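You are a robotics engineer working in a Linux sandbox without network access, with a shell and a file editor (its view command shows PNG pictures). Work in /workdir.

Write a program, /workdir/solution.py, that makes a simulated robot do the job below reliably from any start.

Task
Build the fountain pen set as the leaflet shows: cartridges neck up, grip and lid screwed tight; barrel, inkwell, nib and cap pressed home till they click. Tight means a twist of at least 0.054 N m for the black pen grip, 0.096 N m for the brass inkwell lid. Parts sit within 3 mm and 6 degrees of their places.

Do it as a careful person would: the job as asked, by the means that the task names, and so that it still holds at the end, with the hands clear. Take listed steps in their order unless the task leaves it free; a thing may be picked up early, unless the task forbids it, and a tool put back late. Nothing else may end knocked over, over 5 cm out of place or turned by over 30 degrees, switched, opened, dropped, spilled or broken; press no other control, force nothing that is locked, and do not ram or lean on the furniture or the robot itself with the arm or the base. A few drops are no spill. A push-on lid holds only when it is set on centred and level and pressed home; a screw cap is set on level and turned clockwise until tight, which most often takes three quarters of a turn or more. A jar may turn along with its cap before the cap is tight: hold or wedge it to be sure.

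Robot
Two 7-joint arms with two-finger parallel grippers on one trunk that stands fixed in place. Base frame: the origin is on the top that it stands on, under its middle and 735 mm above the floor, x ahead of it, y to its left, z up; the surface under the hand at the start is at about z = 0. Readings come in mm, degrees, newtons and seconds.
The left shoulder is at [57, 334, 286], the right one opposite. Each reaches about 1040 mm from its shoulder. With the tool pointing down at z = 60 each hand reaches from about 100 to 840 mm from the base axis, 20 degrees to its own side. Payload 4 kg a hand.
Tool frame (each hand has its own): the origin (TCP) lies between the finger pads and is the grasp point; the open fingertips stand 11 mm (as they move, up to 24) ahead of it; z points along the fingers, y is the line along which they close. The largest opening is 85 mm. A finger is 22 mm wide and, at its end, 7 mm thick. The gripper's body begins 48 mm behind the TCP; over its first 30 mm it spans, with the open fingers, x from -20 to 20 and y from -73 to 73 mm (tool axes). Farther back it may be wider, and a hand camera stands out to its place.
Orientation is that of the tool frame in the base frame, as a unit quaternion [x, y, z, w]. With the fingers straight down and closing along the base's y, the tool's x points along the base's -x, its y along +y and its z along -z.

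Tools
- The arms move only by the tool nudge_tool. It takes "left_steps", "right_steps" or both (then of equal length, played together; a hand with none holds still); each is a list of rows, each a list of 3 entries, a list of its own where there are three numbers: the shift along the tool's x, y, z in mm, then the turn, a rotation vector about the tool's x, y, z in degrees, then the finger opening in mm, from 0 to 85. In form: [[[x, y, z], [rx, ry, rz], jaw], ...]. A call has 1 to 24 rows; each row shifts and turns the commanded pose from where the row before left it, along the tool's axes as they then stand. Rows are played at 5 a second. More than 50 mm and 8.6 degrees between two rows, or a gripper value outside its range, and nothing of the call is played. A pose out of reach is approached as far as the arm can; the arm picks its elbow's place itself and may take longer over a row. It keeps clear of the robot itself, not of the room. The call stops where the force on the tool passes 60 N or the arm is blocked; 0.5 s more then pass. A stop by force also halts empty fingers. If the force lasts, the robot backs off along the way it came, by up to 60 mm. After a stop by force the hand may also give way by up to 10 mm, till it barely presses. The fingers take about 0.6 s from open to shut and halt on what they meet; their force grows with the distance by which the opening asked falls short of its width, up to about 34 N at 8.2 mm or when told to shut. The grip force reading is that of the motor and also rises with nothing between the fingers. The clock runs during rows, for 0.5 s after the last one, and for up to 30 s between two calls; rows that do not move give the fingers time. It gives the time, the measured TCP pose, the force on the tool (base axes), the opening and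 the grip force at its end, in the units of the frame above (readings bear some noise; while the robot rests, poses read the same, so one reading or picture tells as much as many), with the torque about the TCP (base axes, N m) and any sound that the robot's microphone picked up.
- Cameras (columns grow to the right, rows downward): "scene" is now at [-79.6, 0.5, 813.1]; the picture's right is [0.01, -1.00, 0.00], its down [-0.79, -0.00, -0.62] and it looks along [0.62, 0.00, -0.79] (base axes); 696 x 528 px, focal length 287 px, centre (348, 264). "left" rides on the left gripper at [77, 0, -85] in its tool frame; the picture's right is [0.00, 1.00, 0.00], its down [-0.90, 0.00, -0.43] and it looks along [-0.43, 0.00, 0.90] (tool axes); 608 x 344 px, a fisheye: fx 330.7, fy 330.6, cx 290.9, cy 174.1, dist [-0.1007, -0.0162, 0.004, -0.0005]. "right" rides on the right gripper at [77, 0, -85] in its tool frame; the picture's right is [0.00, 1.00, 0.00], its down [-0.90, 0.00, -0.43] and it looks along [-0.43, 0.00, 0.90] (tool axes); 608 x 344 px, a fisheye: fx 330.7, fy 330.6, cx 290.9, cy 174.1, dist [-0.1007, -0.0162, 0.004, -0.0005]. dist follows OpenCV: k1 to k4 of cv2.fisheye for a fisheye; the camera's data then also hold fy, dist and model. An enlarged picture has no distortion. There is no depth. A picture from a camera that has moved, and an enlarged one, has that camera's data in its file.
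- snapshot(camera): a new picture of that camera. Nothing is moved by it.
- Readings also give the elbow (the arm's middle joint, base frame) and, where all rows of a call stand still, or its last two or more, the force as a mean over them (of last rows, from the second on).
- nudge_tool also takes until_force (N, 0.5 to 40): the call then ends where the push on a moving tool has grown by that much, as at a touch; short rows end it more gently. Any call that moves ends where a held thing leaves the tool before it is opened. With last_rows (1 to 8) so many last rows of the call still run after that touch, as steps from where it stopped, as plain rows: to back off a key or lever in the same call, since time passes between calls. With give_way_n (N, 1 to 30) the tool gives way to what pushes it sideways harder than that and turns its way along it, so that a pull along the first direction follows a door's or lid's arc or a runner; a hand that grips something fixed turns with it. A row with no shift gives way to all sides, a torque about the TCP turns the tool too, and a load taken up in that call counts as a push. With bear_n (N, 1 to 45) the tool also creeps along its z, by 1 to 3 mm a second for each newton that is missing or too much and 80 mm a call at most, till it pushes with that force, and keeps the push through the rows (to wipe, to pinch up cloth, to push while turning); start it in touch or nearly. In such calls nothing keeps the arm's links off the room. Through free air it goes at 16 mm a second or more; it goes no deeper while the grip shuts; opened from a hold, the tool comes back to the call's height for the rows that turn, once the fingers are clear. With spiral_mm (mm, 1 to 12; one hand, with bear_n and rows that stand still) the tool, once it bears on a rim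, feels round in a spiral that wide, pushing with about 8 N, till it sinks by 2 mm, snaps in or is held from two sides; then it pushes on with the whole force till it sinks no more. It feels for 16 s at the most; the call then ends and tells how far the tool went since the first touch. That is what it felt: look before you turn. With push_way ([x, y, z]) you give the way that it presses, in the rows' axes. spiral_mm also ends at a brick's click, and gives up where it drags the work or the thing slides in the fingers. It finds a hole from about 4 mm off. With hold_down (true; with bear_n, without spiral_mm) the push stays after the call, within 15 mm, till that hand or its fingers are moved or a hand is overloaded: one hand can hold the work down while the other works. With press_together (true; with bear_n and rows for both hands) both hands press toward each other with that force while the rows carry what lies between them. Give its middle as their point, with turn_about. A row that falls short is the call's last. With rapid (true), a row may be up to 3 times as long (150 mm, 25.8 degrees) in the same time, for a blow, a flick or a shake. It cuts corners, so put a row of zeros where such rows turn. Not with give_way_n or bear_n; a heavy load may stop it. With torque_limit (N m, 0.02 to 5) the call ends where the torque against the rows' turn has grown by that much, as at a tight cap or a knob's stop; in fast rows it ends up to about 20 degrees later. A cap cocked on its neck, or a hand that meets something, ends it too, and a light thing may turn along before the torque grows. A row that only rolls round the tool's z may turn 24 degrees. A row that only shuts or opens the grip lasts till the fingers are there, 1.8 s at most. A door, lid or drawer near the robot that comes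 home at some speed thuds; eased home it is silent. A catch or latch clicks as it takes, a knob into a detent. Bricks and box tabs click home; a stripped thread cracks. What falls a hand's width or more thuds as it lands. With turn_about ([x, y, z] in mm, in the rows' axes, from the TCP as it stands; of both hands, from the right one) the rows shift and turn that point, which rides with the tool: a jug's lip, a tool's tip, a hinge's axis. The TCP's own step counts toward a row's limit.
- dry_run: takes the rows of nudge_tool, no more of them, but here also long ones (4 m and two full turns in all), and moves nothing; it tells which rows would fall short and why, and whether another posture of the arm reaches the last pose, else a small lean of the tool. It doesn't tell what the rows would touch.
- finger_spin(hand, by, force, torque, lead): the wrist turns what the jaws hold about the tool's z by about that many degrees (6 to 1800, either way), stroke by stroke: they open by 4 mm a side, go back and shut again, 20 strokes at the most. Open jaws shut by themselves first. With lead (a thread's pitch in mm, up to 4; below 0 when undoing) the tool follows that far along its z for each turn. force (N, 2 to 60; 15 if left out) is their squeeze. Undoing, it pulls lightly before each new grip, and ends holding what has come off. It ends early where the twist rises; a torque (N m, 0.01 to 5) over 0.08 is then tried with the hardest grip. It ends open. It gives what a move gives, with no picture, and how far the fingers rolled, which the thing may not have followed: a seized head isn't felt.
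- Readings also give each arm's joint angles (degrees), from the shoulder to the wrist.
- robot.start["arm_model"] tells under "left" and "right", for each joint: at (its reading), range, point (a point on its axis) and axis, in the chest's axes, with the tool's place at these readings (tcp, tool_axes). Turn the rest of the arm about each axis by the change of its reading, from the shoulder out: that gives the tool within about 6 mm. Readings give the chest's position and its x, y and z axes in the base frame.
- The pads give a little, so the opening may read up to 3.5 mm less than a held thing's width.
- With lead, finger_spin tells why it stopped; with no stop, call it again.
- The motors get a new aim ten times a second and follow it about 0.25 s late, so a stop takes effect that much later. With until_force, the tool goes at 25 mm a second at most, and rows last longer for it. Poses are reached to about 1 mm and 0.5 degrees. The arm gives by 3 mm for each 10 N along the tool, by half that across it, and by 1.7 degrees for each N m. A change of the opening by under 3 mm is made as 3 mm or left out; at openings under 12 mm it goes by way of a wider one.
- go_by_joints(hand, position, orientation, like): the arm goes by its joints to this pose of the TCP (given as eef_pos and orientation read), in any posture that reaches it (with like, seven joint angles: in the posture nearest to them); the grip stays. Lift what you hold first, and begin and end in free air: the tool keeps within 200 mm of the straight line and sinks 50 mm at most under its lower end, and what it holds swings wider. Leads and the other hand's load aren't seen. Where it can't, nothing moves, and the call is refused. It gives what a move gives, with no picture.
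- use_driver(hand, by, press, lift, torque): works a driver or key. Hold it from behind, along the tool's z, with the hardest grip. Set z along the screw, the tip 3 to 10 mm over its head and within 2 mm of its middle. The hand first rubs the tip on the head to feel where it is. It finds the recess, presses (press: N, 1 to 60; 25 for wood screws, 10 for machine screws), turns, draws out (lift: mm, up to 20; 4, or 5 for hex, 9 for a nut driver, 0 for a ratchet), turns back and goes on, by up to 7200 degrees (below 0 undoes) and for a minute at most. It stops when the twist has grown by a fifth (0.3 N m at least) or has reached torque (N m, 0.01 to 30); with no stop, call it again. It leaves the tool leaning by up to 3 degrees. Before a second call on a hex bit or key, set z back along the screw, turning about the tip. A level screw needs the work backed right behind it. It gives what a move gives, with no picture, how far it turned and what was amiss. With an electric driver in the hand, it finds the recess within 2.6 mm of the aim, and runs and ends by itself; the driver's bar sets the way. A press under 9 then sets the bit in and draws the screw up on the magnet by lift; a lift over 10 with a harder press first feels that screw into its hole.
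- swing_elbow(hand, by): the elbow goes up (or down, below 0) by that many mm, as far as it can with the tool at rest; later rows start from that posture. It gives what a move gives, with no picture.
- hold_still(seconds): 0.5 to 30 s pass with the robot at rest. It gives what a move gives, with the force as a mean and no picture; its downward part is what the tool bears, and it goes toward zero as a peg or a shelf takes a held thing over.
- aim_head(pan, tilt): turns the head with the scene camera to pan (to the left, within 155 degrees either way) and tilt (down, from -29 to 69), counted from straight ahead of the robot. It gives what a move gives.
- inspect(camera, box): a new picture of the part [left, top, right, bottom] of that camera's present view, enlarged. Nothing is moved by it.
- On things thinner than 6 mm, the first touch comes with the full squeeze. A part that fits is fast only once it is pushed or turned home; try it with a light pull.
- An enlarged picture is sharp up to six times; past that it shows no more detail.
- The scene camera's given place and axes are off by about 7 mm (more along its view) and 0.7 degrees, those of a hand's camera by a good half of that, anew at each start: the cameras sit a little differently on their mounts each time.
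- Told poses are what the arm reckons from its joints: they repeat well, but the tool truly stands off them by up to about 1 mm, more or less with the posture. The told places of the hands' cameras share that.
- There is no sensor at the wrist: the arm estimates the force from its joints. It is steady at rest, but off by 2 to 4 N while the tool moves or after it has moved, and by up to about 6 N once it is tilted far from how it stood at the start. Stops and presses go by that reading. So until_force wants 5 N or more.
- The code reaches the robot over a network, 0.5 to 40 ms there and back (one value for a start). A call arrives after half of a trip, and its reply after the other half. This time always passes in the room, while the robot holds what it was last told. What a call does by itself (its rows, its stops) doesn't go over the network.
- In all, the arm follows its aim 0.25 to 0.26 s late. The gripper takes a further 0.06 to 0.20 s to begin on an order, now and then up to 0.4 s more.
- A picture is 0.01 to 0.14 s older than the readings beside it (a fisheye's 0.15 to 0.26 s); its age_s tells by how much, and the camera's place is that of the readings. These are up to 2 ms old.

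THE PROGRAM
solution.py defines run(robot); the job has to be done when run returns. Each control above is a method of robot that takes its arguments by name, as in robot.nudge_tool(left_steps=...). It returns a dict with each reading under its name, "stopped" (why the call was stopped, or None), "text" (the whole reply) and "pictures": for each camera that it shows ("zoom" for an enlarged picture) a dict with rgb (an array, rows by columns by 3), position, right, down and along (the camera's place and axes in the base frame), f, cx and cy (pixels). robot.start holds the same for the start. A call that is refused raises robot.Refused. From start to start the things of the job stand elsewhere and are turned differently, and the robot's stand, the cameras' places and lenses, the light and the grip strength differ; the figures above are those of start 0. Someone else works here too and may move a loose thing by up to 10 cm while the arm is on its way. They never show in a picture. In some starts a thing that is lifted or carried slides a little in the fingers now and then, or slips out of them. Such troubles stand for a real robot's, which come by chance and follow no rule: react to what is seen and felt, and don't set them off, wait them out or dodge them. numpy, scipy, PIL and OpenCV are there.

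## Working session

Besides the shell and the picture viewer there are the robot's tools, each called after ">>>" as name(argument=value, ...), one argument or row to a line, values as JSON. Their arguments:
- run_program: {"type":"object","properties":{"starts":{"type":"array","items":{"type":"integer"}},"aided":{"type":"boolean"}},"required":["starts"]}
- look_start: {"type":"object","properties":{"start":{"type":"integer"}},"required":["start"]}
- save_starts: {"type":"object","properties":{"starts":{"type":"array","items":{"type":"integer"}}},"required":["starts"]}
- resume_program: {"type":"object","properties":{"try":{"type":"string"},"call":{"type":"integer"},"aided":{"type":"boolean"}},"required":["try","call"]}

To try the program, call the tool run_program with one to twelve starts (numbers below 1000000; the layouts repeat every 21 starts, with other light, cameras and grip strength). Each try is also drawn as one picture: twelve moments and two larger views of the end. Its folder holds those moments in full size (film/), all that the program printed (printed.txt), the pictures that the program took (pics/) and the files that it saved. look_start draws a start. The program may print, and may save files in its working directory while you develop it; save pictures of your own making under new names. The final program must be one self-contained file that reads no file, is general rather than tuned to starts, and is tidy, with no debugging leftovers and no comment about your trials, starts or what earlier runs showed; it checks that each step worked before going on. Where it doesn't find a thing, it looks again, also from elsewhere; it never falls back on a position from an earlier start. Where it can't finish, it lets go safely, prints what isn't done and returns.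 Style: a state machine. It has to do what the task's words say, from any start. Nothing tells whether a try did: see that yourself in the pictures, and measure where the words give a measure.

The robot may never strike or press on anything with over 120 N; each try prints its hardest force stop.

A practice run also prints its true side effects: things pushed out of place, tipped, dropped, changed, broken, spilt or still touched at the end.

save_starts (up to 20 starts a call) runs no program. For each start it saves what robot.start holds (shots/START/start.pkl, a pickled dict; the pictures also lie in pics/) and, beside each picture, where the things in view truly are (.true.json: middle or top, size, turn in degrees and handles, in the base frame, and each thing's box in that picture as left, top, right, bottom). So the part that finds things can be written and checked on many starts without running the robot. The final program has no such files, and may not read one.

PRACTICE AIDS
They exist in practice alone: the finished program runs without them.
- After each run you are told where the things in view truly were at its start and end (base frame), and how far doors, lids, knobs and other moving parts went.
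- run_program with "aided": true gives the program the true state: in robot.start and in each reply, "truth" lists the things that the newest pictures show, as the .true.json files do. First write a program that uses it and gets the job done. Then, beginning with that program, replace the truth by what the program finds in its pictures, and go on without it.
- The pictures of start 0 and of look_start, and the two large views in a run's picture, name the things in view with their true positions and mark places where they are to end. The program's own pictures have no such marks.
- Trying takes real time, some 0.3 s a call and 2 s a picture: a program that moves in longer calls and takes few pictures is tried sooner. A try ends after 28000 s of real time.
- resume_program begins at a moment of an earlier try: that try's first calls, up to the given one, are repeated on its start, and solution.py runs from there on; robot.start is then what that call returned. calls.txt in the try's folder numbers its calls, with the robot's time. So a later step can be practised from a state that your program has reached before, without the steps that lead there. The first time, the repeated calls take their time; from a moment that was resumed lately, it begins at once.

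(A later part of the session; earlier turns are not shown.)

```bash
cd /workdir; cat dev/src/1_*.py dev/src/2_*.py dev/src/3_*.py
```

```text
"""Builds the fountain pen set in the order of its leaflet.

Lengths are in mm, angles in degrees, forces in N and twists in N m.
"""
import copy
import enum
import functools
import itertools
from dataclasses import dataclass, replace

import cv2
import numpy as np
from scipy.optimize import least_squares
from scipy.spatial.transform import Rotation

# ---------------------------------------------------------------- geometry

X, Y, Z = np.eye(3)


def vec(*values):
    return np.array(values, float)


def unit(v):
    return v / np.linalg.norm(v, axis=-1, keepdims=True)


def wrap(angle, period=360.0):
    return (angle + period / 2) % period - period / 2


def rot(rotvec):
    return Rotation.from_rotvec(rotvec, degrees=True).as_matrix()


def rotvec_of(axes):
    return Rotation.from_matrix(axes).as_rotvec(degrees=True)


def bearing(v):
    return float(np.degrees(np.arctan2(v[1], v[0])))


def level(angle):
    """The level unit vector of a bearing."""
    return rot(angle * Z)[:, 0]


def turn_between(a, b):
    """The rotation vector of the shortest turn from direction a to direction b."""
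    normal = np.cross(a, b)
    size = np.linalg.norm(normal)
    return normal * np.degrees(np.arctan2(size, a @ b)) / max(size, 1e-9)


class Pose:
    """A frame: its origin, and its axes as the columns of a matrix."""

    def __init__(self, origin=(0, 0, 0), axes=np.eye(3)):
        self.origin, self.axes = np.array(origin, float), np.array(axes, float)

    def __matmul__(self, other):
        return Pose(self.place(other.origin), self.axes @ other.axes)

    def place(self, points):
        return np.asarray(points, float) @ self.axes.T + self.origin

    def local(self, points):
        return (np.asarray(points, float) - self.origin) @ self.axes

    def inverse(self):
        return Pose(-self.origin @ self.axes, self.axes.T)

    def spun(self, angle):
        """The same frame, turned about its own z."""
        return Pose(self.origin, self.axes @ rot(angle * Z))

    def shifted(self, by):
        return Pose(self.origin + by, self.axes)

    def at_height(self, z):
        return self.shifted((z - self.origin[2]) * Z)

    def turned(self, rotvec, about=None):
        about = self.origin if about is None else about
        return Pose(about + rot(rotvec) @ (self.origin - about), rot(rotvec) @ self.axes)

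    @property
    def yaw(self):
        return bearing(self.axes[:, 0])

    @property
    def tilt(self):
        return float(np.degrees(np.arccos(np.clip(self.axes[2, 2], -1, 1))))


def apart(a, b):
    """The distance and the angle between two poses."""
    return np.linalg.norm(a.origin - b.origin), np.linalg.norm(rotvec_of(a.axes.T @ b.axes))


def near(a, b, distance, angle):
    return bool(np.all(np.less(apart(a, b), (distance, angle))))


def upright(origin, yaw=0.0):
    return Pose(origin, rot(yaw * Z))


def lying(origin, toward):
    """A frame with its z level along a bearing and its x straight down."""
    return Pose(origin, np.column_stack([-Z, np.cross(level(toward), -Z), level(toward)]))


def pointing_down(origin, heading, lean=(0, 0, 0)):
    """A tool pose with its camera toward a heading, leant by a rotation vector."""
    return Pose(origin, rot(lean) @ rot(heading * Z) @ np.diag([1.0, -1.0, -1.0]))


def heading_and_lean(tool):
    lean = turn_between(-Z, tool.axes[:, 2])
    return bearing(rot(-lean) @ tool.axes[:, 0]), lean


class Setback(Exception):
    """A step didn't work out and has to be taken up again."""


# ------------------------------------------------------------------ shapes

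BOARD_TOP = 9.0


class Solid:
    """A convex body between two outlines, given counter-clockwise, at two heights."""

    def __init__(self, material, heights, foot, top=None):
        self.material, self.smooth = material, len(foot) > 8
        self.foot, self.top = (np.column_stack([outline, np.full(len(foot), z)])
                               for outline, z in zip((foot, foot if top is None else top), heights))
        self.sides = unit(np.cross(np.roll(self.foot, -1, 0) - self.foot, self.top - self.foot))
        self.normals = np.vstack([self.sides, -Z, Z])
        self.offsets = np.r_[(self.sides * self.foot).sum(1), -heights[0], heights[1]]

    @property
    def corners(self):
        return np.vstack([self.foot, self.top])

    def hides(self, points, eye):
        depth = self.offsets - 0.1 - points @ self.normals.T
        rate = (eye - points) @ self.normals.T + 1e-9
        enter = np.where(rate < 0, depth / rate, 0).max(1)
        leave = np.where(rate > 0, depth / rate, 1).min(1)
        return enter < leave

    def edges(self, eye, spacing):
        """Points on the rims and on those sides that show as lines, with the lines' directions."""
        facing = ((eye - self.foot) * self.sides).sum(1) > 0
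        shown = facing != np.roll(facing, 1) if self.smooth else facing | np.roll(facing, 1)
        starts = np.vstack([self.foot, self.top, self.foot[shown]])
        spans = np.vstack([np.roll(self.foot, -1, 0), np.roll(self.top, -1, 0), self.top[shown]]) - starts
        ends = np.r_[0, np.cumsum(np.linalg.norm(spans, axis=1))]
        line, share = np.divmod(np.interp(np.arange(spacing / 2, ends[-1], spacing), ends, np.arange(len(ends))), 1)
        line = line.astype(int)
        return starts[line] + share[:, None] * spans[line], unit(spans[line])

    def skin(self, spacing):
        """Points spread over the whole surface."""
        count = len(self.foot)
        around = np.r_[0, np.cumsum(np.linalg.norm(np.roll(self.foot, -1, 0) - self.foot, axis=1))]
        along = np.arange(spacing / 2, around[-1], spacing)
        foot, top = (np.column_stack([np.interp(along, around, ring[np.arange(count + 1) % count, k]) for k in range(3)])
                     for ring in (self.foot, self.top))
        levels = round((top[0, 2] - foot[0, 2]) / spacing + 0.3)
        points = [foot + (k + 0.5) / levels * (top - foot) for k in range(levels)]
        for ring in (self.foot, self.top):
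            low, high = ring.min(0), ring.max(0)
            cells = np.maximum(np.round((high - low) / spacing), 1)
            grid = low + (np.indices(cells.astype(int)).reshape(3, -1).T + 0.5) * (high - low) / cells
            points.append(grid[(grid @ self.normals.T < self.offsets + 1e-6).all(1)])
        return np.vstack(points)


def circle(radius, at=(0, 0), corners=36, first=0.0):
    angles = np.radians(first + np.arange(corners) * 360 / corners)
    return radius * np.column_stack([np.cos(angles), np.sin(angles)]) + at


def hexagon(flats):
    return circle(flats / np.sqrt(3), corners=6, first=30)


def oblong(half_x, half_y, at=(0, 0)):
    return vec((1, 1), (-1, 1), (-1, -1), (1, -1)) * (half_x, half_y) + at


def rod(material, heights, radius, top_radius=None, at=(0, 0)):
    return Solid(material, heights, circle(radius, at), circle(top_radius or radius, at))


def mouth(height, outline, material="hole"):
    """The opening of a hole, as a thin patch on the face that it is sunk in."""
    return Solid(material, (height - 0.15, height + 0.15), outline)


class Shape:
    """A thing made of solids, with its foot at z = 0; `grain` is the spacing of its sample points."""

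    def __init__(self, grain, *solids):
        self.grain, self.solids = grain, solids
        self.corners = np.vstack([solid.corners for solid in solids])
        self.length = float(np.round(self.corners[:, 2].max()))
        self.span = np.ptp(self.corners, axis=0).max()
        skins = [solid.skin(2 * grain) for solid in solids]
        self.skin = np.vstack(skins)
        self.materials = np.repeat([solid.material for solid in solids], [len(skin) for skin in skins])

    def hides(self, points, eye):
        middle = self.length / 2 * Z
        rays = unit(eye - points)
        near = np.linalg.norm(np.cross(middle - points, rays), axis=1) < np.linalg.norm(self.corners - middle, axis=1).max()
        hidden = np.zeros(len(points), bool)
        if near.any():
            hidden[near] = np.any([solid.hides(points[near], eye) for solid in self.solids], 0)
        return hidden

    def edges(self, eye):
        points, directions = map(np.vstack, zip(*(solid.edges(eye, self.grain) for solid in self.solids)))
        shown = ~self.hides(points, eye)
        return points[shown], directions[shown]


class Group:
    """Shapes that keep their poses to one another."""

    def __init__(self, members):
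        self.members = list(members)
        self.corners = np.vstack([pose.place(shape.corners) for shape, pose in self.members])
        self.length, self.span = self.corners[:, 2].max(), np.ptp(self.corners, axis=0).max()
        self.skin = np.vstack([pose.place(shape.skin) for shape, pose in self.members])
        self.materials = np.concatenate([shape.materials for shape, _ in self.members])

    def hides(self, points, eye):
        return np.any([shape.hides(pose.local(points), pose.local(eye)) for shape, pose in self.members], 0)

    def edges(self, eye):
        lines = [(pose, *shape.edges(pose.local(eye))) for shape, pose in self.members]
        points = np.vstack([pose.place(points) for pose, points, _ in lines])
        shown = ~self.hides(points, eye)
        return points[shown], np.vstack([directions @ pose.axes.T for pose, _, directions in lines])[shown]


class Rims:
    """The edges of a shape that run across its axis; they alone tell where it is along that axis."""

    def __init__(self, shape):
        self.shape, self.length = shape, shape.length

    def edges(self, eye):
        points, directions = self.shape.edges(eye)
        across = np.abs(directions[:, 2]) < 0.1
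        return points[across], directions[across]


class Wire:
    """Lines that always show and black spots between them, each with its mirror image in y."""

    length = 0.0

    def __init__(self, lines, spots):
        ends = np.vstack([vec(*lines), vec(*lines) * (1, -1, 1)])
        self.points = np.vstack([np.linspace(a, b, 12) for a, b in ends])
        self.directions = np.repeat(unit(ends[:, 1] - ends[:, 0]), 12, 0)
        self.skin = np.vstack([spots, vec(*spots) * (1, -1, 1)])
        self.materials = np.full(len(self.skin), "hole")

    def hides(self, points, eye):
        return np.zeros(len(points), bool)

    def edges(self, eye):
        return self.points, self.directions


BARREL = Shape(1.2, Solid("peach", (0, 70), hexagon(15)), mouth(70, circle(5.5)))
CARTRIDGE = Shape(0.8, rod("blue", (0, 63.5), 3.68), rod("pale", (63.5, 69), 3.68, 2.3), rod("pale", (69, 73), 2.3))
GRIP = Shape(0.7, mouth(0, circle(3.9)), rod("black", (0, 6.9), 4.95), rod("brass", (6.9, 12), 7.2),
             rod("black", (12, 31), 5.8), rod("black", (31, 35), 5.8, 5.1), mouth(35, circle(3.3)))
NIB = Shape(0.5, rod("black", (0, 10), 3.0), rod("brass", (10, 17), 4.2), rod("black", (17, 29), 2.4, 1.0, (0, 0.4)),
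            Solid("blade", (17, 23.3), oblong(2.4, 0.25, (0, -0.9)), oblong(3.2, 0.25, (0, -0.9))),
            Solid("blade", (23.3, 33.6), oblong(3.2, 0.25, (0, -0.9)), oblong(0.1, 0.25, (0, -0.9))))
CAP = Shape(1.0, mouth(0, circle(6.6)), rod("brass", (1, 4.9), 8.25), rod("peach", (0, 52.1), 8.1, 7.9),
            rod("peach", (52.1, 54), 7.7, 0.1))
CLIP = Shape(0.6, Solid("dull brass", (14.5, 48), oblong(0.45, 1.6, (9.7, 0))))
INKWELL = Shape(1.5, Solid("blue", (0, 31), oblong(21, 21)), rod("brass", (31, 40), 13), mouth(40, circle(8.9)))
LID_MOUTH = Shape(1.2, mouth(0, circle(13.5), "brass"))
LID = Shape(1.2, *LID_MOUTH.solids, rod("brass", (0, 11.1), 16), rod("brass", (11.1, 13), 15.1, 0.1))
STAND = Shape(2.0, Solid("green", (0, 21), oblong(92, 42)), mouth(21, oblong(22, 22, (-58, 0)), "green"),
              rod("brass", (21, 24), 16), rod("brass", (24, 48), 12), mouth(48, hexagon(15.3)),
              *(rod("brass", (21, 42), 6, at=(58, y)) for y in (-17.8, 17.8)),
              *(mouth(42, circle(4.2, (58, y))) for y in (-17.8, 17.8)))
BOARD = Shape(8.0, Solid("cream", (-BOARD_TOP, 0), oblong(380, 150)))
PEN_RACK = Shape(2.5, Solid("wood", (0, 14), oblong(80, 20)), mouth(14, circle(6)))
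CARTRIDGE_RACK = Shape(2.5, Solid("wood", (0, 14), oblong(70, 20)))
PEG = Shape(1.0, rod("wood", (0, 11.5), 5.1))
LEAFLET = Shape(8.0, Solid("cream", (0, 265), oblong(210, 96), oblong(210, 1)))

OPEN_HAND = Wire(lines=[((9.4, 43.65, 9.82), (9.4, 48.65, 9.82)), ((7, 42.65, 11), (-7, 42.65, 11)),
                        ((-10.9, 42.65, 6), (-10.9, 42.65, -24)), ((-10.9, 42.95, -26.3), (-10.9, 44.95, -26.3)),
                        ((10.9, 44.65, -26.3), (10.9, 47.15, -26.3)), ((10.9, 44.23, 6), (10.9, 44.23, -22)),
                        ((10.9, 49.32, 7), (10.9, 49.32, -12)), ((10.68, 8.4, -48.76), (10.68, 14.7, -48.76)),
                        ((10.68, 1.56, -50.45), (10.68, 7.04, -48.97)), ((10.68, 15.26, -49.3), (10.68, 15.26, -51.3))],
                 spots=[(x, 42.65, z) for x in (-8, 0, 8) for z in (-22, -8, 7)])


def fingertip(opening):
    """How far the fingertips stand ahead of the TCP."""
    return float(np.interp(opening, [0, 20, 32, 40, 50, 60, 72, 85], [24.2, 24.1, 23.4, 22.5, 21, 18.8, 15.5, 11]))


def hand_boxes(opening):
    """The hand as boxes in the tool frame, each as its spans in x, y and z; the fingers come first."""
    inner, tip = opening / 2, fingertip(opening)
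    finger = [((-11, 11), (inner, inner + 6.7), (tip - 37.4, tip)),
              ((-7.5, 7.5), (inner + 6.7, inner + 13), (-20, tip - 6)),
              ((-14, 14), (inner + 5, inner + 34), (-40, tip - 42))]
    mirrored = [(xs, (-ys[1], -ys[0]), zs) for xs, ys, zs in finger]
    return finger + mirrored + [
        ((-20, 20), (-74, 74), (-80, -44)), ((-20, 20), (-42, 42), (-140, -80)), ((-30, 30), (-31, 31), (-140, -80)),
        ((-38, 38), (-20, 20), (-140, -80)), ((-55, -30), (-15, 15), (-120, -84)), ((37, 99), (-14, 14), (-122, -83)),
        ((-47, 80), (-47, 47), (-200, -140))]


def finger_shapes(opening):
    return Shape(20.0, *(Solid("black", zs, oblong(np.ptp(xs) / 2, np.ptp(ys) / 2, (np.mean(xs), np.mean(ys))))
                         for xs, ys, zs in hand_boxes(opening)[:6]))


# ------------------------------------------------------------------ vision

# A material's logarithmic brightness, redness and blueness, against the board's.
TONES = {
    "cream": ((-0.5, 0.5), (-0.06, 0.02), (-0.03, 0.12)),
    "wood": ((-0.8, 0.2), (0.12, 0.21), (-0.38, -0.18)),
    "peach": ((-1.0, 0.3), (0.24, 0.45), (-0.32, -0.05)),
    "brass": ((-1.5, 0.6), (0.05, 0.38), (-1.6, -0.45)),
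    "dull brass": ((-2.5, 0.6), (0.05, 0.26), (-1.6, -0.28)),
    "blade": ((-3.5, 0.6), (0.0, 0.38), (-1.6, 0.0)),
    "blue": ((-1.8, 0.0), (-0.6, 0.2), (0.25, 1.3)),
    "green": ((-1.4, 0.3), (-0.45, -0.09), (-0.1, 0.12)),
    "black": ((-3.5, -1.0), (-0.08, 0.18), (-0.25, 0.15)),
    "hole": ((-4.0, -0.9), (-2.0, 2.0), (-2.0, 2.0)),
    "pale": ((-0.5, 0.4), (-0.1, 0.02), (0.09, 0.25)),
}
TONE_SLACK = vec(0.3, 0.04, 0.08)
EDGE_WEIGHTS = vec(1.0, 3.0, 1.5)
UNSURE = 0.4  # the score of a thing that is hidden
SEEN = 0.5    # the least score of a thing that shows
NO_SHIFT = np.zeros((1, 3))


def tones_of(rgb):
    red, green, blue = np.moveaxis(np.log(rgb.astype(np.float32) + 6), -1, 0)
    return np.stack([green, red - green, blue - green], -1)


def sample(image, pixels):
    flat = pixels.reshape(-1, pixels.shape[-2], 2).astype(np.float32)
    return cv2.remap(image, flat, None, cv2.INTER_LINEAR).reshape(pixels.shape[:-1] + image.shape[2:])


def thinned(rows, count):
    return rows[np.linspace(0, len(rows) - 1, min(count, len(rows))).astype(int)]


class Picture:
    """An enlarged picture, with its camera's pose and what hides things from it."""

    def __init__(self, shot, camera, board_tone=(0, 0, 0), screens=()):
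        self.camera, self.screens = camera, list(screens)
        self.focal, self.centre = shot["f"], vec(shot["cx"], shot["cy"]) - 0.5
        self.size = vec(*shot["rgb"].shape[1::-1])
        self.tones = cv2.GaussianBlur(tones_of(shot["rgb"]), (0, 0), 0.8) - np.float32(board_tone)
        self.maps = {}

    def project(self, points):
        seen = self.camera.local(points)
        return self.centre + self.focal * seen[..., :2] / np.maximum(seen[..., 2:], 1)

    def lift(self, pixel, height):
        """The point at a given height that shows at a pixel."""
        ray = self.camera.axes @ np.r_[(pixel - self.centre) / self.focal, 1]
        return self.camera.origin + ray * (height - self.camera.origin[2]) / ray[2]

    def scale(self, point):
        """Pixels for each mm."""
        return self.focal / self.camera.local(point)[2]

    def inset(self, point):
        """How far inside the picture's border a point shows, in pixels."""
        pixel = self.project(point)
        return min(*pixel, *(self.size - pixel))

    def screened(self, things, point, radius):
        """The same picture, with those of the things as screens that may hide something near a point."""
        picture = copy.copy(self)
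        picture.screens = list(self.screens)
        for shape, pose in things:
            pixels = (self.project(pose.place(shape.corners)) - self.project(point)) / self.scale(point)
            if shape is not BOARD and np.all(pixels.min(0) < radius) and np.all(pixels.max(0) > -radius):
                picture.screens.append((shape, pose))
        return picture

    def shows(self, points):
        pixels = self.project(points)
        shown = ((pixels > 2) & (pixels < self.size - 3)).all(-1)
        for shape, pose in self.screens:
            shown &= ~shape.hides(pose.local(points), pose.local(self.camera.origin))
        return shown

    def likeness(self, material):
        """From 0 to 1 for each pixel: how well its colour goes with a material."""
        if material not in self.maps:
            low, high = np.float32(TONES[material]).T
            beyond = np.maximum(np.maximum(low - self.tones, self.tones - high), 0) / np.float32(TONE_SLACK)
            self.maps[material] = np.exp(-(beyond ** 2).sum(-1))
        return self.maps[material]

    def patches(self, material, things, near):
        """The area and middle pixel of each patch of a material where no known thing shows in that colour."""
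        scale = self.scale(near)
        blur = 3.0 if material == "black" else 1.0  # thin streaks of black are shadows
        mask = (cv2.GaussianBlur(self.likeness(material), (0, 0), blur * scale) > 0.5).astype(np.uint8)
        for shape, pose in [*self.screens, *things]:
            for solid in shape.solids:
                if solid.material in (material, "hole") or shape is LEAFLET:
                    hull = cv2.convexHull(np.clip(self.project(pose.place(solid.corners)), -9999, 9999).astype(np.int32))
                    cv2.fillConvexPoly(mask, hull, 0)
                    cv2.polylines(mask, [hull], True, 0, round(5 * scale) + 1)
        _, _, stats, middles = cv2.connectedComponentsWithStats(mask)
        return [(area, middle) for area, middle in zip(stats[1:, cv2.CC_STAT_AREA] / scale ** 2, middles[1:]) if area > 15]

    def tone_at(self, points):
        return np.median(sample(self.tones, self.project(points[self.shows(points)])), 0)

    def lines(self, blur):
        """For each pixel, the doubled angle of the edge there as a vector up to 1 long."""
        blur = round(max(blur, 0.8), 1)
        if blur not in self.maps:
            soft = cv2.GaussianBlur(self.tones * np.float32(EDGE_WEIGHTS), (0, 0), blur)
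            down, right = (blur * slope for slope in np.gradient(soft, axis=(0, 1)))
            power = (right ** 2 + down ** 2).sum(-1, keepdims=True) + 0.06 ** 2
            self.maps[blur] = np.stack([(right ** 2 - down ** 2).sum(-1), 2 * (right * down).sum(-1)], -1) / power
        return self.maps[blur]

    def outline(self, shape, pose):
        """The shape's edge points that show, in its own frame, and the edges' normals in the picture."""
        points, directions = shape.edges(pose.local(self.camera.origin))
        shown = self.shows(pose.place(points))
        points, directions = points[shown], directions[shown]
        along = unit(self.project(pose.place(points + 0.1 * directions)) - self.project(pose.place(points)) + 1e-9)
        return points, along[:, ::-1] * (1, -1)

    def edge_scores(self, shape, pose, shifts=NO_SHIFT, blur=0.5):
        """Up to 1 for each shift of the pose: how well the shape's edges show there."""
        points, normals = (thinned(rows, max(80000 // len(shifts), 150)) for rows in self.outline(shape, pose))
        if len(points) < 10:
            return np.zeros(len(shifts))
        doubled = np.column_stack([normals[:, 0] ** 2 - normals[:, 1] ** 2, 2 * normals.prod(1)])
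        found = sample(self.lines(blur * self.scale(pose.origin)), self.project(pose.place(points) + shifts[:, None]))
        return (found * doubled).sum(-1).mean(1)

    def contrast(self, shape, pose):
        """How much the colour changes across most of the shape's edges."""
        points, normals = self.outline(shape, pose)
        if len(points) < 10:
            return 0.0
        pixels, step = self.project(pose.place(points)), 0.5 * self.scale(pose.origin) * normals
        change = sample(self.tones, pixels + step) - sample(self.tones, pixels - step)
        return np.median(np.linalg.norm(change * EDGE_WEIGHTS, axis=-1))

    def scores(self, shape, pose, shifts=NO_SHIFT, blur=0.5, enough=0.7):
        """Up to 1 for each shift of the pose: how well the shape's edges and colours show there.

        The score tends to UNSURE if less than the share `enough` of the shape is in view.
        """
        skin, materials = (thinned(rows, max(160000 // len(shifts), 300)) for rows in (shape.skin, shape.materials))
        facing = ~shape.hides(skin, pose.local(self.camera.origin))
        shown = facing & self.shows(pose.place(skin))
        if shown.sum() < 5:
            return np.zeros(len(shifts))
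        colours, weights = [], []
        for material in sorted(set(materials[shown])):
            spots = pose.place(skin[shown & (materials == material)])
            colours.append(sample(self.likeness(material), self.project(spots + shifts[:, None])).mean(1))
            weights.append(np.sqrt(len(spots)))
        both = (self.edge_scores(shape, pose, shifts, blur) + np.average(colours, 0, weights)) / 2
        return UNSURE + min(1.0, shown.sum() / facing.sum() / enough) * (both - UNSURE)

    def bears_out(self, shape, pose):
        """The score of a thing where it is expected; for that, a small part of it in view will do."""
        return self.scores(shape, pose, enough=0.1)[0]

    def crossings(self, pixels, normals, reach):
        """For each pixel, the offset along its normal to the clearest edge near it, and that edge's weight."""
        steps = np.linspace(-reach - 1, reach + 1, int(4 * reach) + 5)
        rows = sample(self.tones, pixels[:, None] + steps[:, None] * normals[:, None]) * EDGE_WEIGHTS
        slope = np.linalg.norm(rows[:, 2:] - rows[:, :-2], axis=-1)
        steps = steps[1:-1]
        peaks = (slope[:, 1:-1] >= slope[:, :-2]) & (slope[:, 1:-1] > slope[:, 2:])
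        merit = peaks * slope[:, 1:-1] / (slope[:, 1:-1] + 0.1) * np.exp(-(steps[1:-1] / reach) ** 2)
        best = merit.argmax(1)
        before, at, after = (slope[np.arange(len(best)), best + k] for k in range(3))
        between = (before - after) / (2 * np.minimum(before - 2 * at + after, -1e-6))
        return steps[best + 1] + np.clip(between, -1, 1) * (steps[1] - steps[0]), merit.max(1)

    def gauge(self, shape, pose, reach, about):
        """Pairs the shape's edges with the picture's; returns a function that tells how badly another pose fits these."""
        points, normals = self.outline(shape, pose)
        if len(points) < 20:
            return lambda other: np.zeros(0)
        pixels, reach = self.project(pose.place(points)), max(reach * self.scale(about), 1.5)
        offsets, weights = self.crossings(pixels, normals, reach)

        def misfit(other):
            gaps = (((self.project(other.place(points)) - pixels) * normals).sum(1) - offsets) / (0.25 * reach)
            return np.sign(gaps) * np.sqrt(weights * np.log1p(gaps ** 2) * 60 / len(gaps))

        return misfit


class Views:
    """Pictures from different sides that are judged together."""

    def __init__(self, pictures):
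        self.pictures = list(pictures)

    def scores(self, *arguments):
        return np.mean([picture.scores(*arguments) for picture in self.pictures], 0)

    def gauge(self, *arguments):
        misfits = [picture.gauge(*arguments) for picture in self.pictures]
        return lambda other: np.concatenate([misfit(other) for misfit in misfits])


def line(reach, step, direction):
    return np.arange(-(reach // step), reach // step + 1)[:, None] * step * direction


def disc(reach, step, plane=(X, Y)):
    shifts = (line(reach, step, plane[0])[:, None] + line(reach, step, plane[1])).reshape(-1, 3)
    return shifts[np.linalg.norm(shifts, axis=1) <= reach]


def ball(reach, step):
    shifts = (disc(reach, step)[:, None] + line(reach, step, Z)).reshape(-1, 3)
    return shifts[np.linalg.norm(shifts, axis=1) <= reach]


def search(picture, shape, poses, shifts):
    """The best of the poses, each tried at all the shifts, and its score."""
    blur = 0.6 * np.linalg.norm(np.diff(shifts, axis=0), axis=1).min()
    tried = [(picture.scores(shape, pose, shifts, blur), pose) for pose in poses]
    scores, pose = max(tried, key=lambda entry: entry[0].max())
    return pose.shifted(shifts[scores.argmax()]), scores.max()


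def refine(picture, shape, start, give, frame=np.eye(3), reaches=(2.0, 1.2, 0.7, 0.5), about=None):
    """Fits the shape's edges to the picture's.

    `give` tells how far the pose may leave its start: along the frame's three axes, then round them.
    """
    about = start.place(shape.length / 2 * Z) if about is None else about

    def moved(change):
        return start.turned(frame @ (change[3:] * give[3:]), about).shifted(frame @ (change[:3] * give[:3]))

    change = np.zeros(6)
    for reach in reaches:
        misfit = picture.gauge(shape, moved(change), reach, about)
        change = least_squares(lambda trial: np.r_[misfit(moved(trial)), trial], change, method="lm", max_nfev=60).x
    return moved(change)
```

```bash
cd /workdir; cat dev/src/4_*.py dev/src/5_*.py
```

```text
# -------------------------------------------------------------------- arms

WRIST_BACK = 310.0
MAX_ROWS = 24


class Link:
    """The line to the robot: keeps the newest readings, and counts the catches heard to snap in and not to pop out again."""

    def __init__(self, robot):
        self.robot, self.readings, self.clicks = robot, robot.start, 0

    def call(self, control, **arguments):
        try:
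            reply = getattr(self.robot, control)(**arguments)
        except self.robot.Refused as refusal:
            raise Setback(f"{control} was refused: {refusal}") from refusal
        if "left_eef_pos" in reply:
            self.readings = reply
        heard = " ".join(line for line in reply["text"].splitlines() if line.startswith("heard:"))
        self.clicks += heard.count("snap") - heard.count("pop")
        return reply


class Arm:
    def __init__(self, link, name):
        self.link, self.name = link, name
        self.side = 1 if name == "left" else -1
        self.shoulder = vec(58, 334 * self.side, 286)
        self.rest = pointing_down((250, 740 * self.side, 300), 0)
        self.jaw = 85.0
        self.noted = None, None

    def reading(self, what):
        return self.link.readings[f"{self.name}_{what}"]

    @property
    def tool(self):
        readings, pose = self.noted
        if readings is self.link.readings:
            return pose
        return Pose(self.reading("eef_pos"), Rotation.from_quat(self.reading("orientation")).as_matrix())

    def note(self, tool):
        """Takes a finer reading of the tool's pose, which holds till the next readings come."""
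        self.noted = self.link.readings, tool

    @property
    def width(self):
        return self.reading("gripper_width")

    @property
    def upthrust(self):
        return self.reading("force")[2]

    def to_wrist(self, tool):
        return tool.origin - WRIST_BACK * tool.axes[:, 2] - self.shoulder

    def swing(self, tool):
        """How far the camera faces away from straight out; the last joint has to make up for it."""
        return wrap(heading_and_lean(tool)[0] - bearing(self.to_wrist(tool)))

    def path(self, start, goal, start_swing, pace, roll_pace=8.0):
        """Poses from start to goal, a row apart, that never wind the last joint through its end."""
        heading0, lean0 = heading_and_lean(start)
        heading1, lean1 = heading_and_lean(goal)
        wanted = self.swing(goal) - start_swing + bearing(self.to_wrist(goal)) - bearing(self.to_wrist(start))
        roll = wanted + wrap(heading1 - heading0 - wanted)
        shift = goal.origin - start.origin
        turn = abs(roll) + np.linalg.norm(lean1 - lean0)
        count = int(np.ceil(max(np.linalg.norm(shift) / pace, turn / roll_pace, 1)))
        return [pointing_down(start.origin + t * shift, heading0 + t * roll, lean0 + t * (lean1 - lean0))
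                for t in np.arange(1, count + 1) / count]

    def play(self, rows, **options):
        for first in range(0, len(rows), MAX_ROWS):
            reply = self.link.call("nudge_tool", **{f"{self.name}_steps": rows[first:first + MAX_ROWS]}, **options)
            if reply["stopped"]:
                break
        return reply

    def row(self, shift=(0, 0, 0), turn=(0, 0, 0)):
        return [[float(v) for v in shift], [float(v) for v in turn], float(self.jaw)]

    def move(self, *goals, pace=35.0, roll_pace=8.0, **options):
        """Goes through the goals and returns why the robot stopped short, if it did."""
        poses = [self.tool]
        joint = -self.side * self.reading("joint angles")[6]
        swing = joint + wrap(self.swing(poses[0]) - joint)
        for goal in goals:
            poses += self.path(poses[-1], goal, swing, pace, roll_pace)
            swing = self.swing(goal)
        steps = [a.inverse() @ b for a, b in zip(poses, poses[1:])]
        return self.play([self.row(step.origin, rotvec_of(step.axes)) for step in steps], **options)["stopped"]

    def shift(self, by, pace=15.0, **options):
        return self.move(self.tool.shifted(by), pace=pace, **options)

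    def roll(self, angle, pace, sink=0.0, **options):
        """Turns about the tool's z, clockwise as seen from behind it."""
        count = int(np.ceil(abs(angle) / pace))
        return self.play([self.row(sink / count * Z, angle / count * Z)] * count, **options)["stopped"]

    def set_jaw(self, opening):
        self.jaw = opening
        self.play([self.row()] * 3)
        return self.width

    def unfold(self):
        """Takes the elbow-up posture at the arm's resting place, unless the arm stands so."""
        out = abs(bearing(self.to_wrist(self.rest)))
        like = [-out, 20, 0, 83, 0, 77, out]
        if near(self.tool, self.rest, 10, 10) and np.allclose(self.reading("joint angles"), like, atol=25):
            return
        self.link.call("go_by_joints", hand=self.name, position=self.rest.origin.tolist(),
                       orientation=Rotation.from_matrix(self.rest.axes).as_quat().tolist(), like=like)


# ------------------------------------------------------------------- world

@dataclass(frozen=True)
class Kind:
    """What is known of a loose thing."""
    shape: Shape
    colours: tuple          # the materials that give it away
    symmetry: float         # the turn after which it is the same again; 0 if it is round
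    width: float = 0.0      # between the pads, held from above
    pinch: float = 0.0      # the height of the fingertips on it, held from above
    headings: tuple = ()    # where the hand's camera may be, seen from it
    waist: float = 0.0      # the height on it of the pads' middle, held crosswise

    @property
    def area(self):
        """About how large it shows."""
        return 0.7 * np.sort(np.ptp(self.shape.corners, axis=0))[1:].prod()

    @property
    def banks(self):
        """How far the hand may lean to the side to grasp it where it lies."""
        return (0,) if 0 < self.symmetry < 360 else (0, 10, -10)


ALL_ROUND = tuple(range(0, 360, 15))
CAP_FACET = 30  # the cap has twelve flats, and only keeps its roll between the pads on two of them
KINDS = {
    "stand": Kind(STAND, ("green",), 360),
    "inkwell": Kind(INKWELL, ("blue",), 90, 42.0, 14.0, (0, 90, 180, 270), 0.0),
    "lid": Kind(LID, ("brass",), 0, 32.0, 3.5, ALL_ROUND, -6.0),
    "barrel": Kind(BARREL, ("peach",), 60, 15.0, 36.0, (30, 90, 150, 210, 270, 330), 18.0),
    "cap": Kind(CAP, ("peach", "brass"), 360, 16.2, 22.0, (0, CAP_FACET, -CAP_FACET), 1.0),
    "grip": Kind(GRIP, ("brass", "black"), 0, 11.6, 19.0, ALL_ROUND, 3.0),
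    "cartridge": Kind(CARTRIDGE, ("blue",), 0, 7.4, 38.0, ALL_ROUND, 21.0),
    "nib": Kind(NIB, ("brass", "black"), 360, 8.4, 12.0, ALL_ROUND, -3.0),
}
FIXTURES = {
    "board": (BOARD, Pose()),
    "pen rack": (PEN_RACK, Pose((-125, 70, 0))),
    "cartridge rack": (CARTRIDGE_RACK, Pose((202, -70, 0))),
    "peg": (PEG, Pose((-260.4, 14.8, 0))),
}
RACKED = {"barrel": (-70, 70, 0), "nib": (-180, 70, 4),
          "cartridge 1": (157, -70, 0), "cartridge 2": (202, -70, 0), "cartridge 3": (247, -70, 0)}
LOOSE = ["stand", "inkwell", "lid", "barrel", "cap", "grip", "cartridge 1", "cartridge 2", "cartridge 3", "nib"]


def kind_of(name):
    return KINDS[name.split()[0]]


def middle_of(shape, pose):
    return pose.place(shape.length / 2 * Z)


@dataclass
class Hold:
    """A part in a hand, with its pose in the tool's frame."""
    arm: Arm
    name: str
    part: Pose
    aside: bool = False  # it is only held to be set down where there is more room
    setbacks: int = 0

    @property
    def slant(self):
        """The angle between the part's axis and the hand's: 0 if its top is toward the hand."""
        return 180 - self.part.tilt


class Relief:
    """The height of what stands on the table, cell by cell."""

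    CELL, CORNER, SIZE = 2.0, vec(-100, -800), (500, 800)

    def __init__(self, things):
        self.heights, self.widened = np.zeros(self.SIZE, np.float32), {}
        for shape, pose in things:
            for solid in shape.solids:
                cells = self.cells(pose.place(solid.corners))
                area = tuple(slice(low, high + 1) for low, high in zip(cells.min(0), cells.max(0)))
                spots = np.moveaxis(np.mgrid[area], 0, -1) * self.CELL + self.CORNER
                normals = solid.normals @ pose.axes.T
                limits = (solid.offsets + normals @ pose.origin - spots @ normals[:, :2].T) / (normals[:, 2] + 1e-9)
                top = limits[..., normals[:, 2] > -1e-9].min(-1)
                bottom = limits[..., normals[:, 2] <= -1e-9].max(-1)
                self.heights[area] = np.maximum(self.heights[area], np.where(top > bottom, top, 0))

    def cells(self, points):
        return np.clip(np.round((points[..., :2] - self.CORNER) / self.CELL).astype(int), 0, np.array(self.SIZE) - 1)

    def under(self, points, margin=0):
        """The greatest height within the margin of each point; the least, if the margin is below 0."""
        if margin not in self.widened:
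            across = 2 * round(abs(margin) / self.CELL) + 1
            kernel = cv2.getStructuringElement(cv2.MORPH_ELLIPSE, (across, across))
            self.widened[margin] = (cv2.dilate if margin > 0 else cv2.erode)(self.heights, kernel)
        cells = self.cells(points)
        return self.widened[margin][cells[..., 0], cells[..., 1]]


class World:
    """Where things are: fixtures and loose things in the base frame, built-in parts in the stand's."""

    def __init__(self):
        self.fixed, self.loose, self.built = {}, {}, {}
        self.last_relief = None, None

    def lay_board(self, board, leaflet):
        self.fixed = {name: (shape, board @ pose) for name, (shape, pose) in FIXTURES.items()}
        self.fixed["leaflet"] = (LEAFLET, leaflet)
        self.loose = {name: board @ Pose(spot) for name, spot in RACKED.items() if name not in self.built}

    @property
    def board(self):
        return self.fixed["board"][1]

    @property
    def stand(self):
        return self.loose["stand"]

    def shape(self, name):
        if name == "stand":
            return Group([(STAND, Pose()), *((kind_of(part).shape, pose) for part, pose in self.built.items())])
        return kind_of(name).shape

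    def things(self, without=()):
        poses = dict(self.loose)
        if "stand" in poses and "stand" not in without:
            poses.update({name: self.stand @ pose for name, pose in self.built.items()})
        things = {**self.fixed, **{name: (kind_of(name).shape, pose) for name, pose in poses.items()}}
        return [thing for name, thing in things.items() if name not in without]

    def racked(self, name):
        return name in RACKED and name in self.loose and near(self.loose[name], self.board @ Pose(RACKED[name]), 5, 20)

    def column(self, spot):
        """The parts that are built in at a spot of the stand, from the bottom up."""
        return [name for name, pose in self.built.items() if np.allclose(pose.origin[:2], spot)]

    def build_in(self, step):
        """Counts the step's loose part as built in if it sits in its place on the stand."""
        part = self.stand.inverse() @ self.loose[step.part]
        if np.linalg.norm(part.origin[:2] - step.spot) < 5 and part.tilt < 9 and part.origin[2] < step.entered + 1:
            del self.loose[step.part]
            self.built[step.part] = step.seat(part.origin[2])

    def top_at(self, spot):
        return self.stand.origin[2] + max(self.built[name].origin[2] + kind_of(name).shape.length for name in self.column(spot))

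    def relief(self, without=()):
        things = self.things(without)
        key = [pose.origin.tolist() + pose.axes.tolist() for _, pose in things]
        if key != self.last_relief[0]:
            self.last_relief = key, Relief(things)
        return self.last_relief[1]
```

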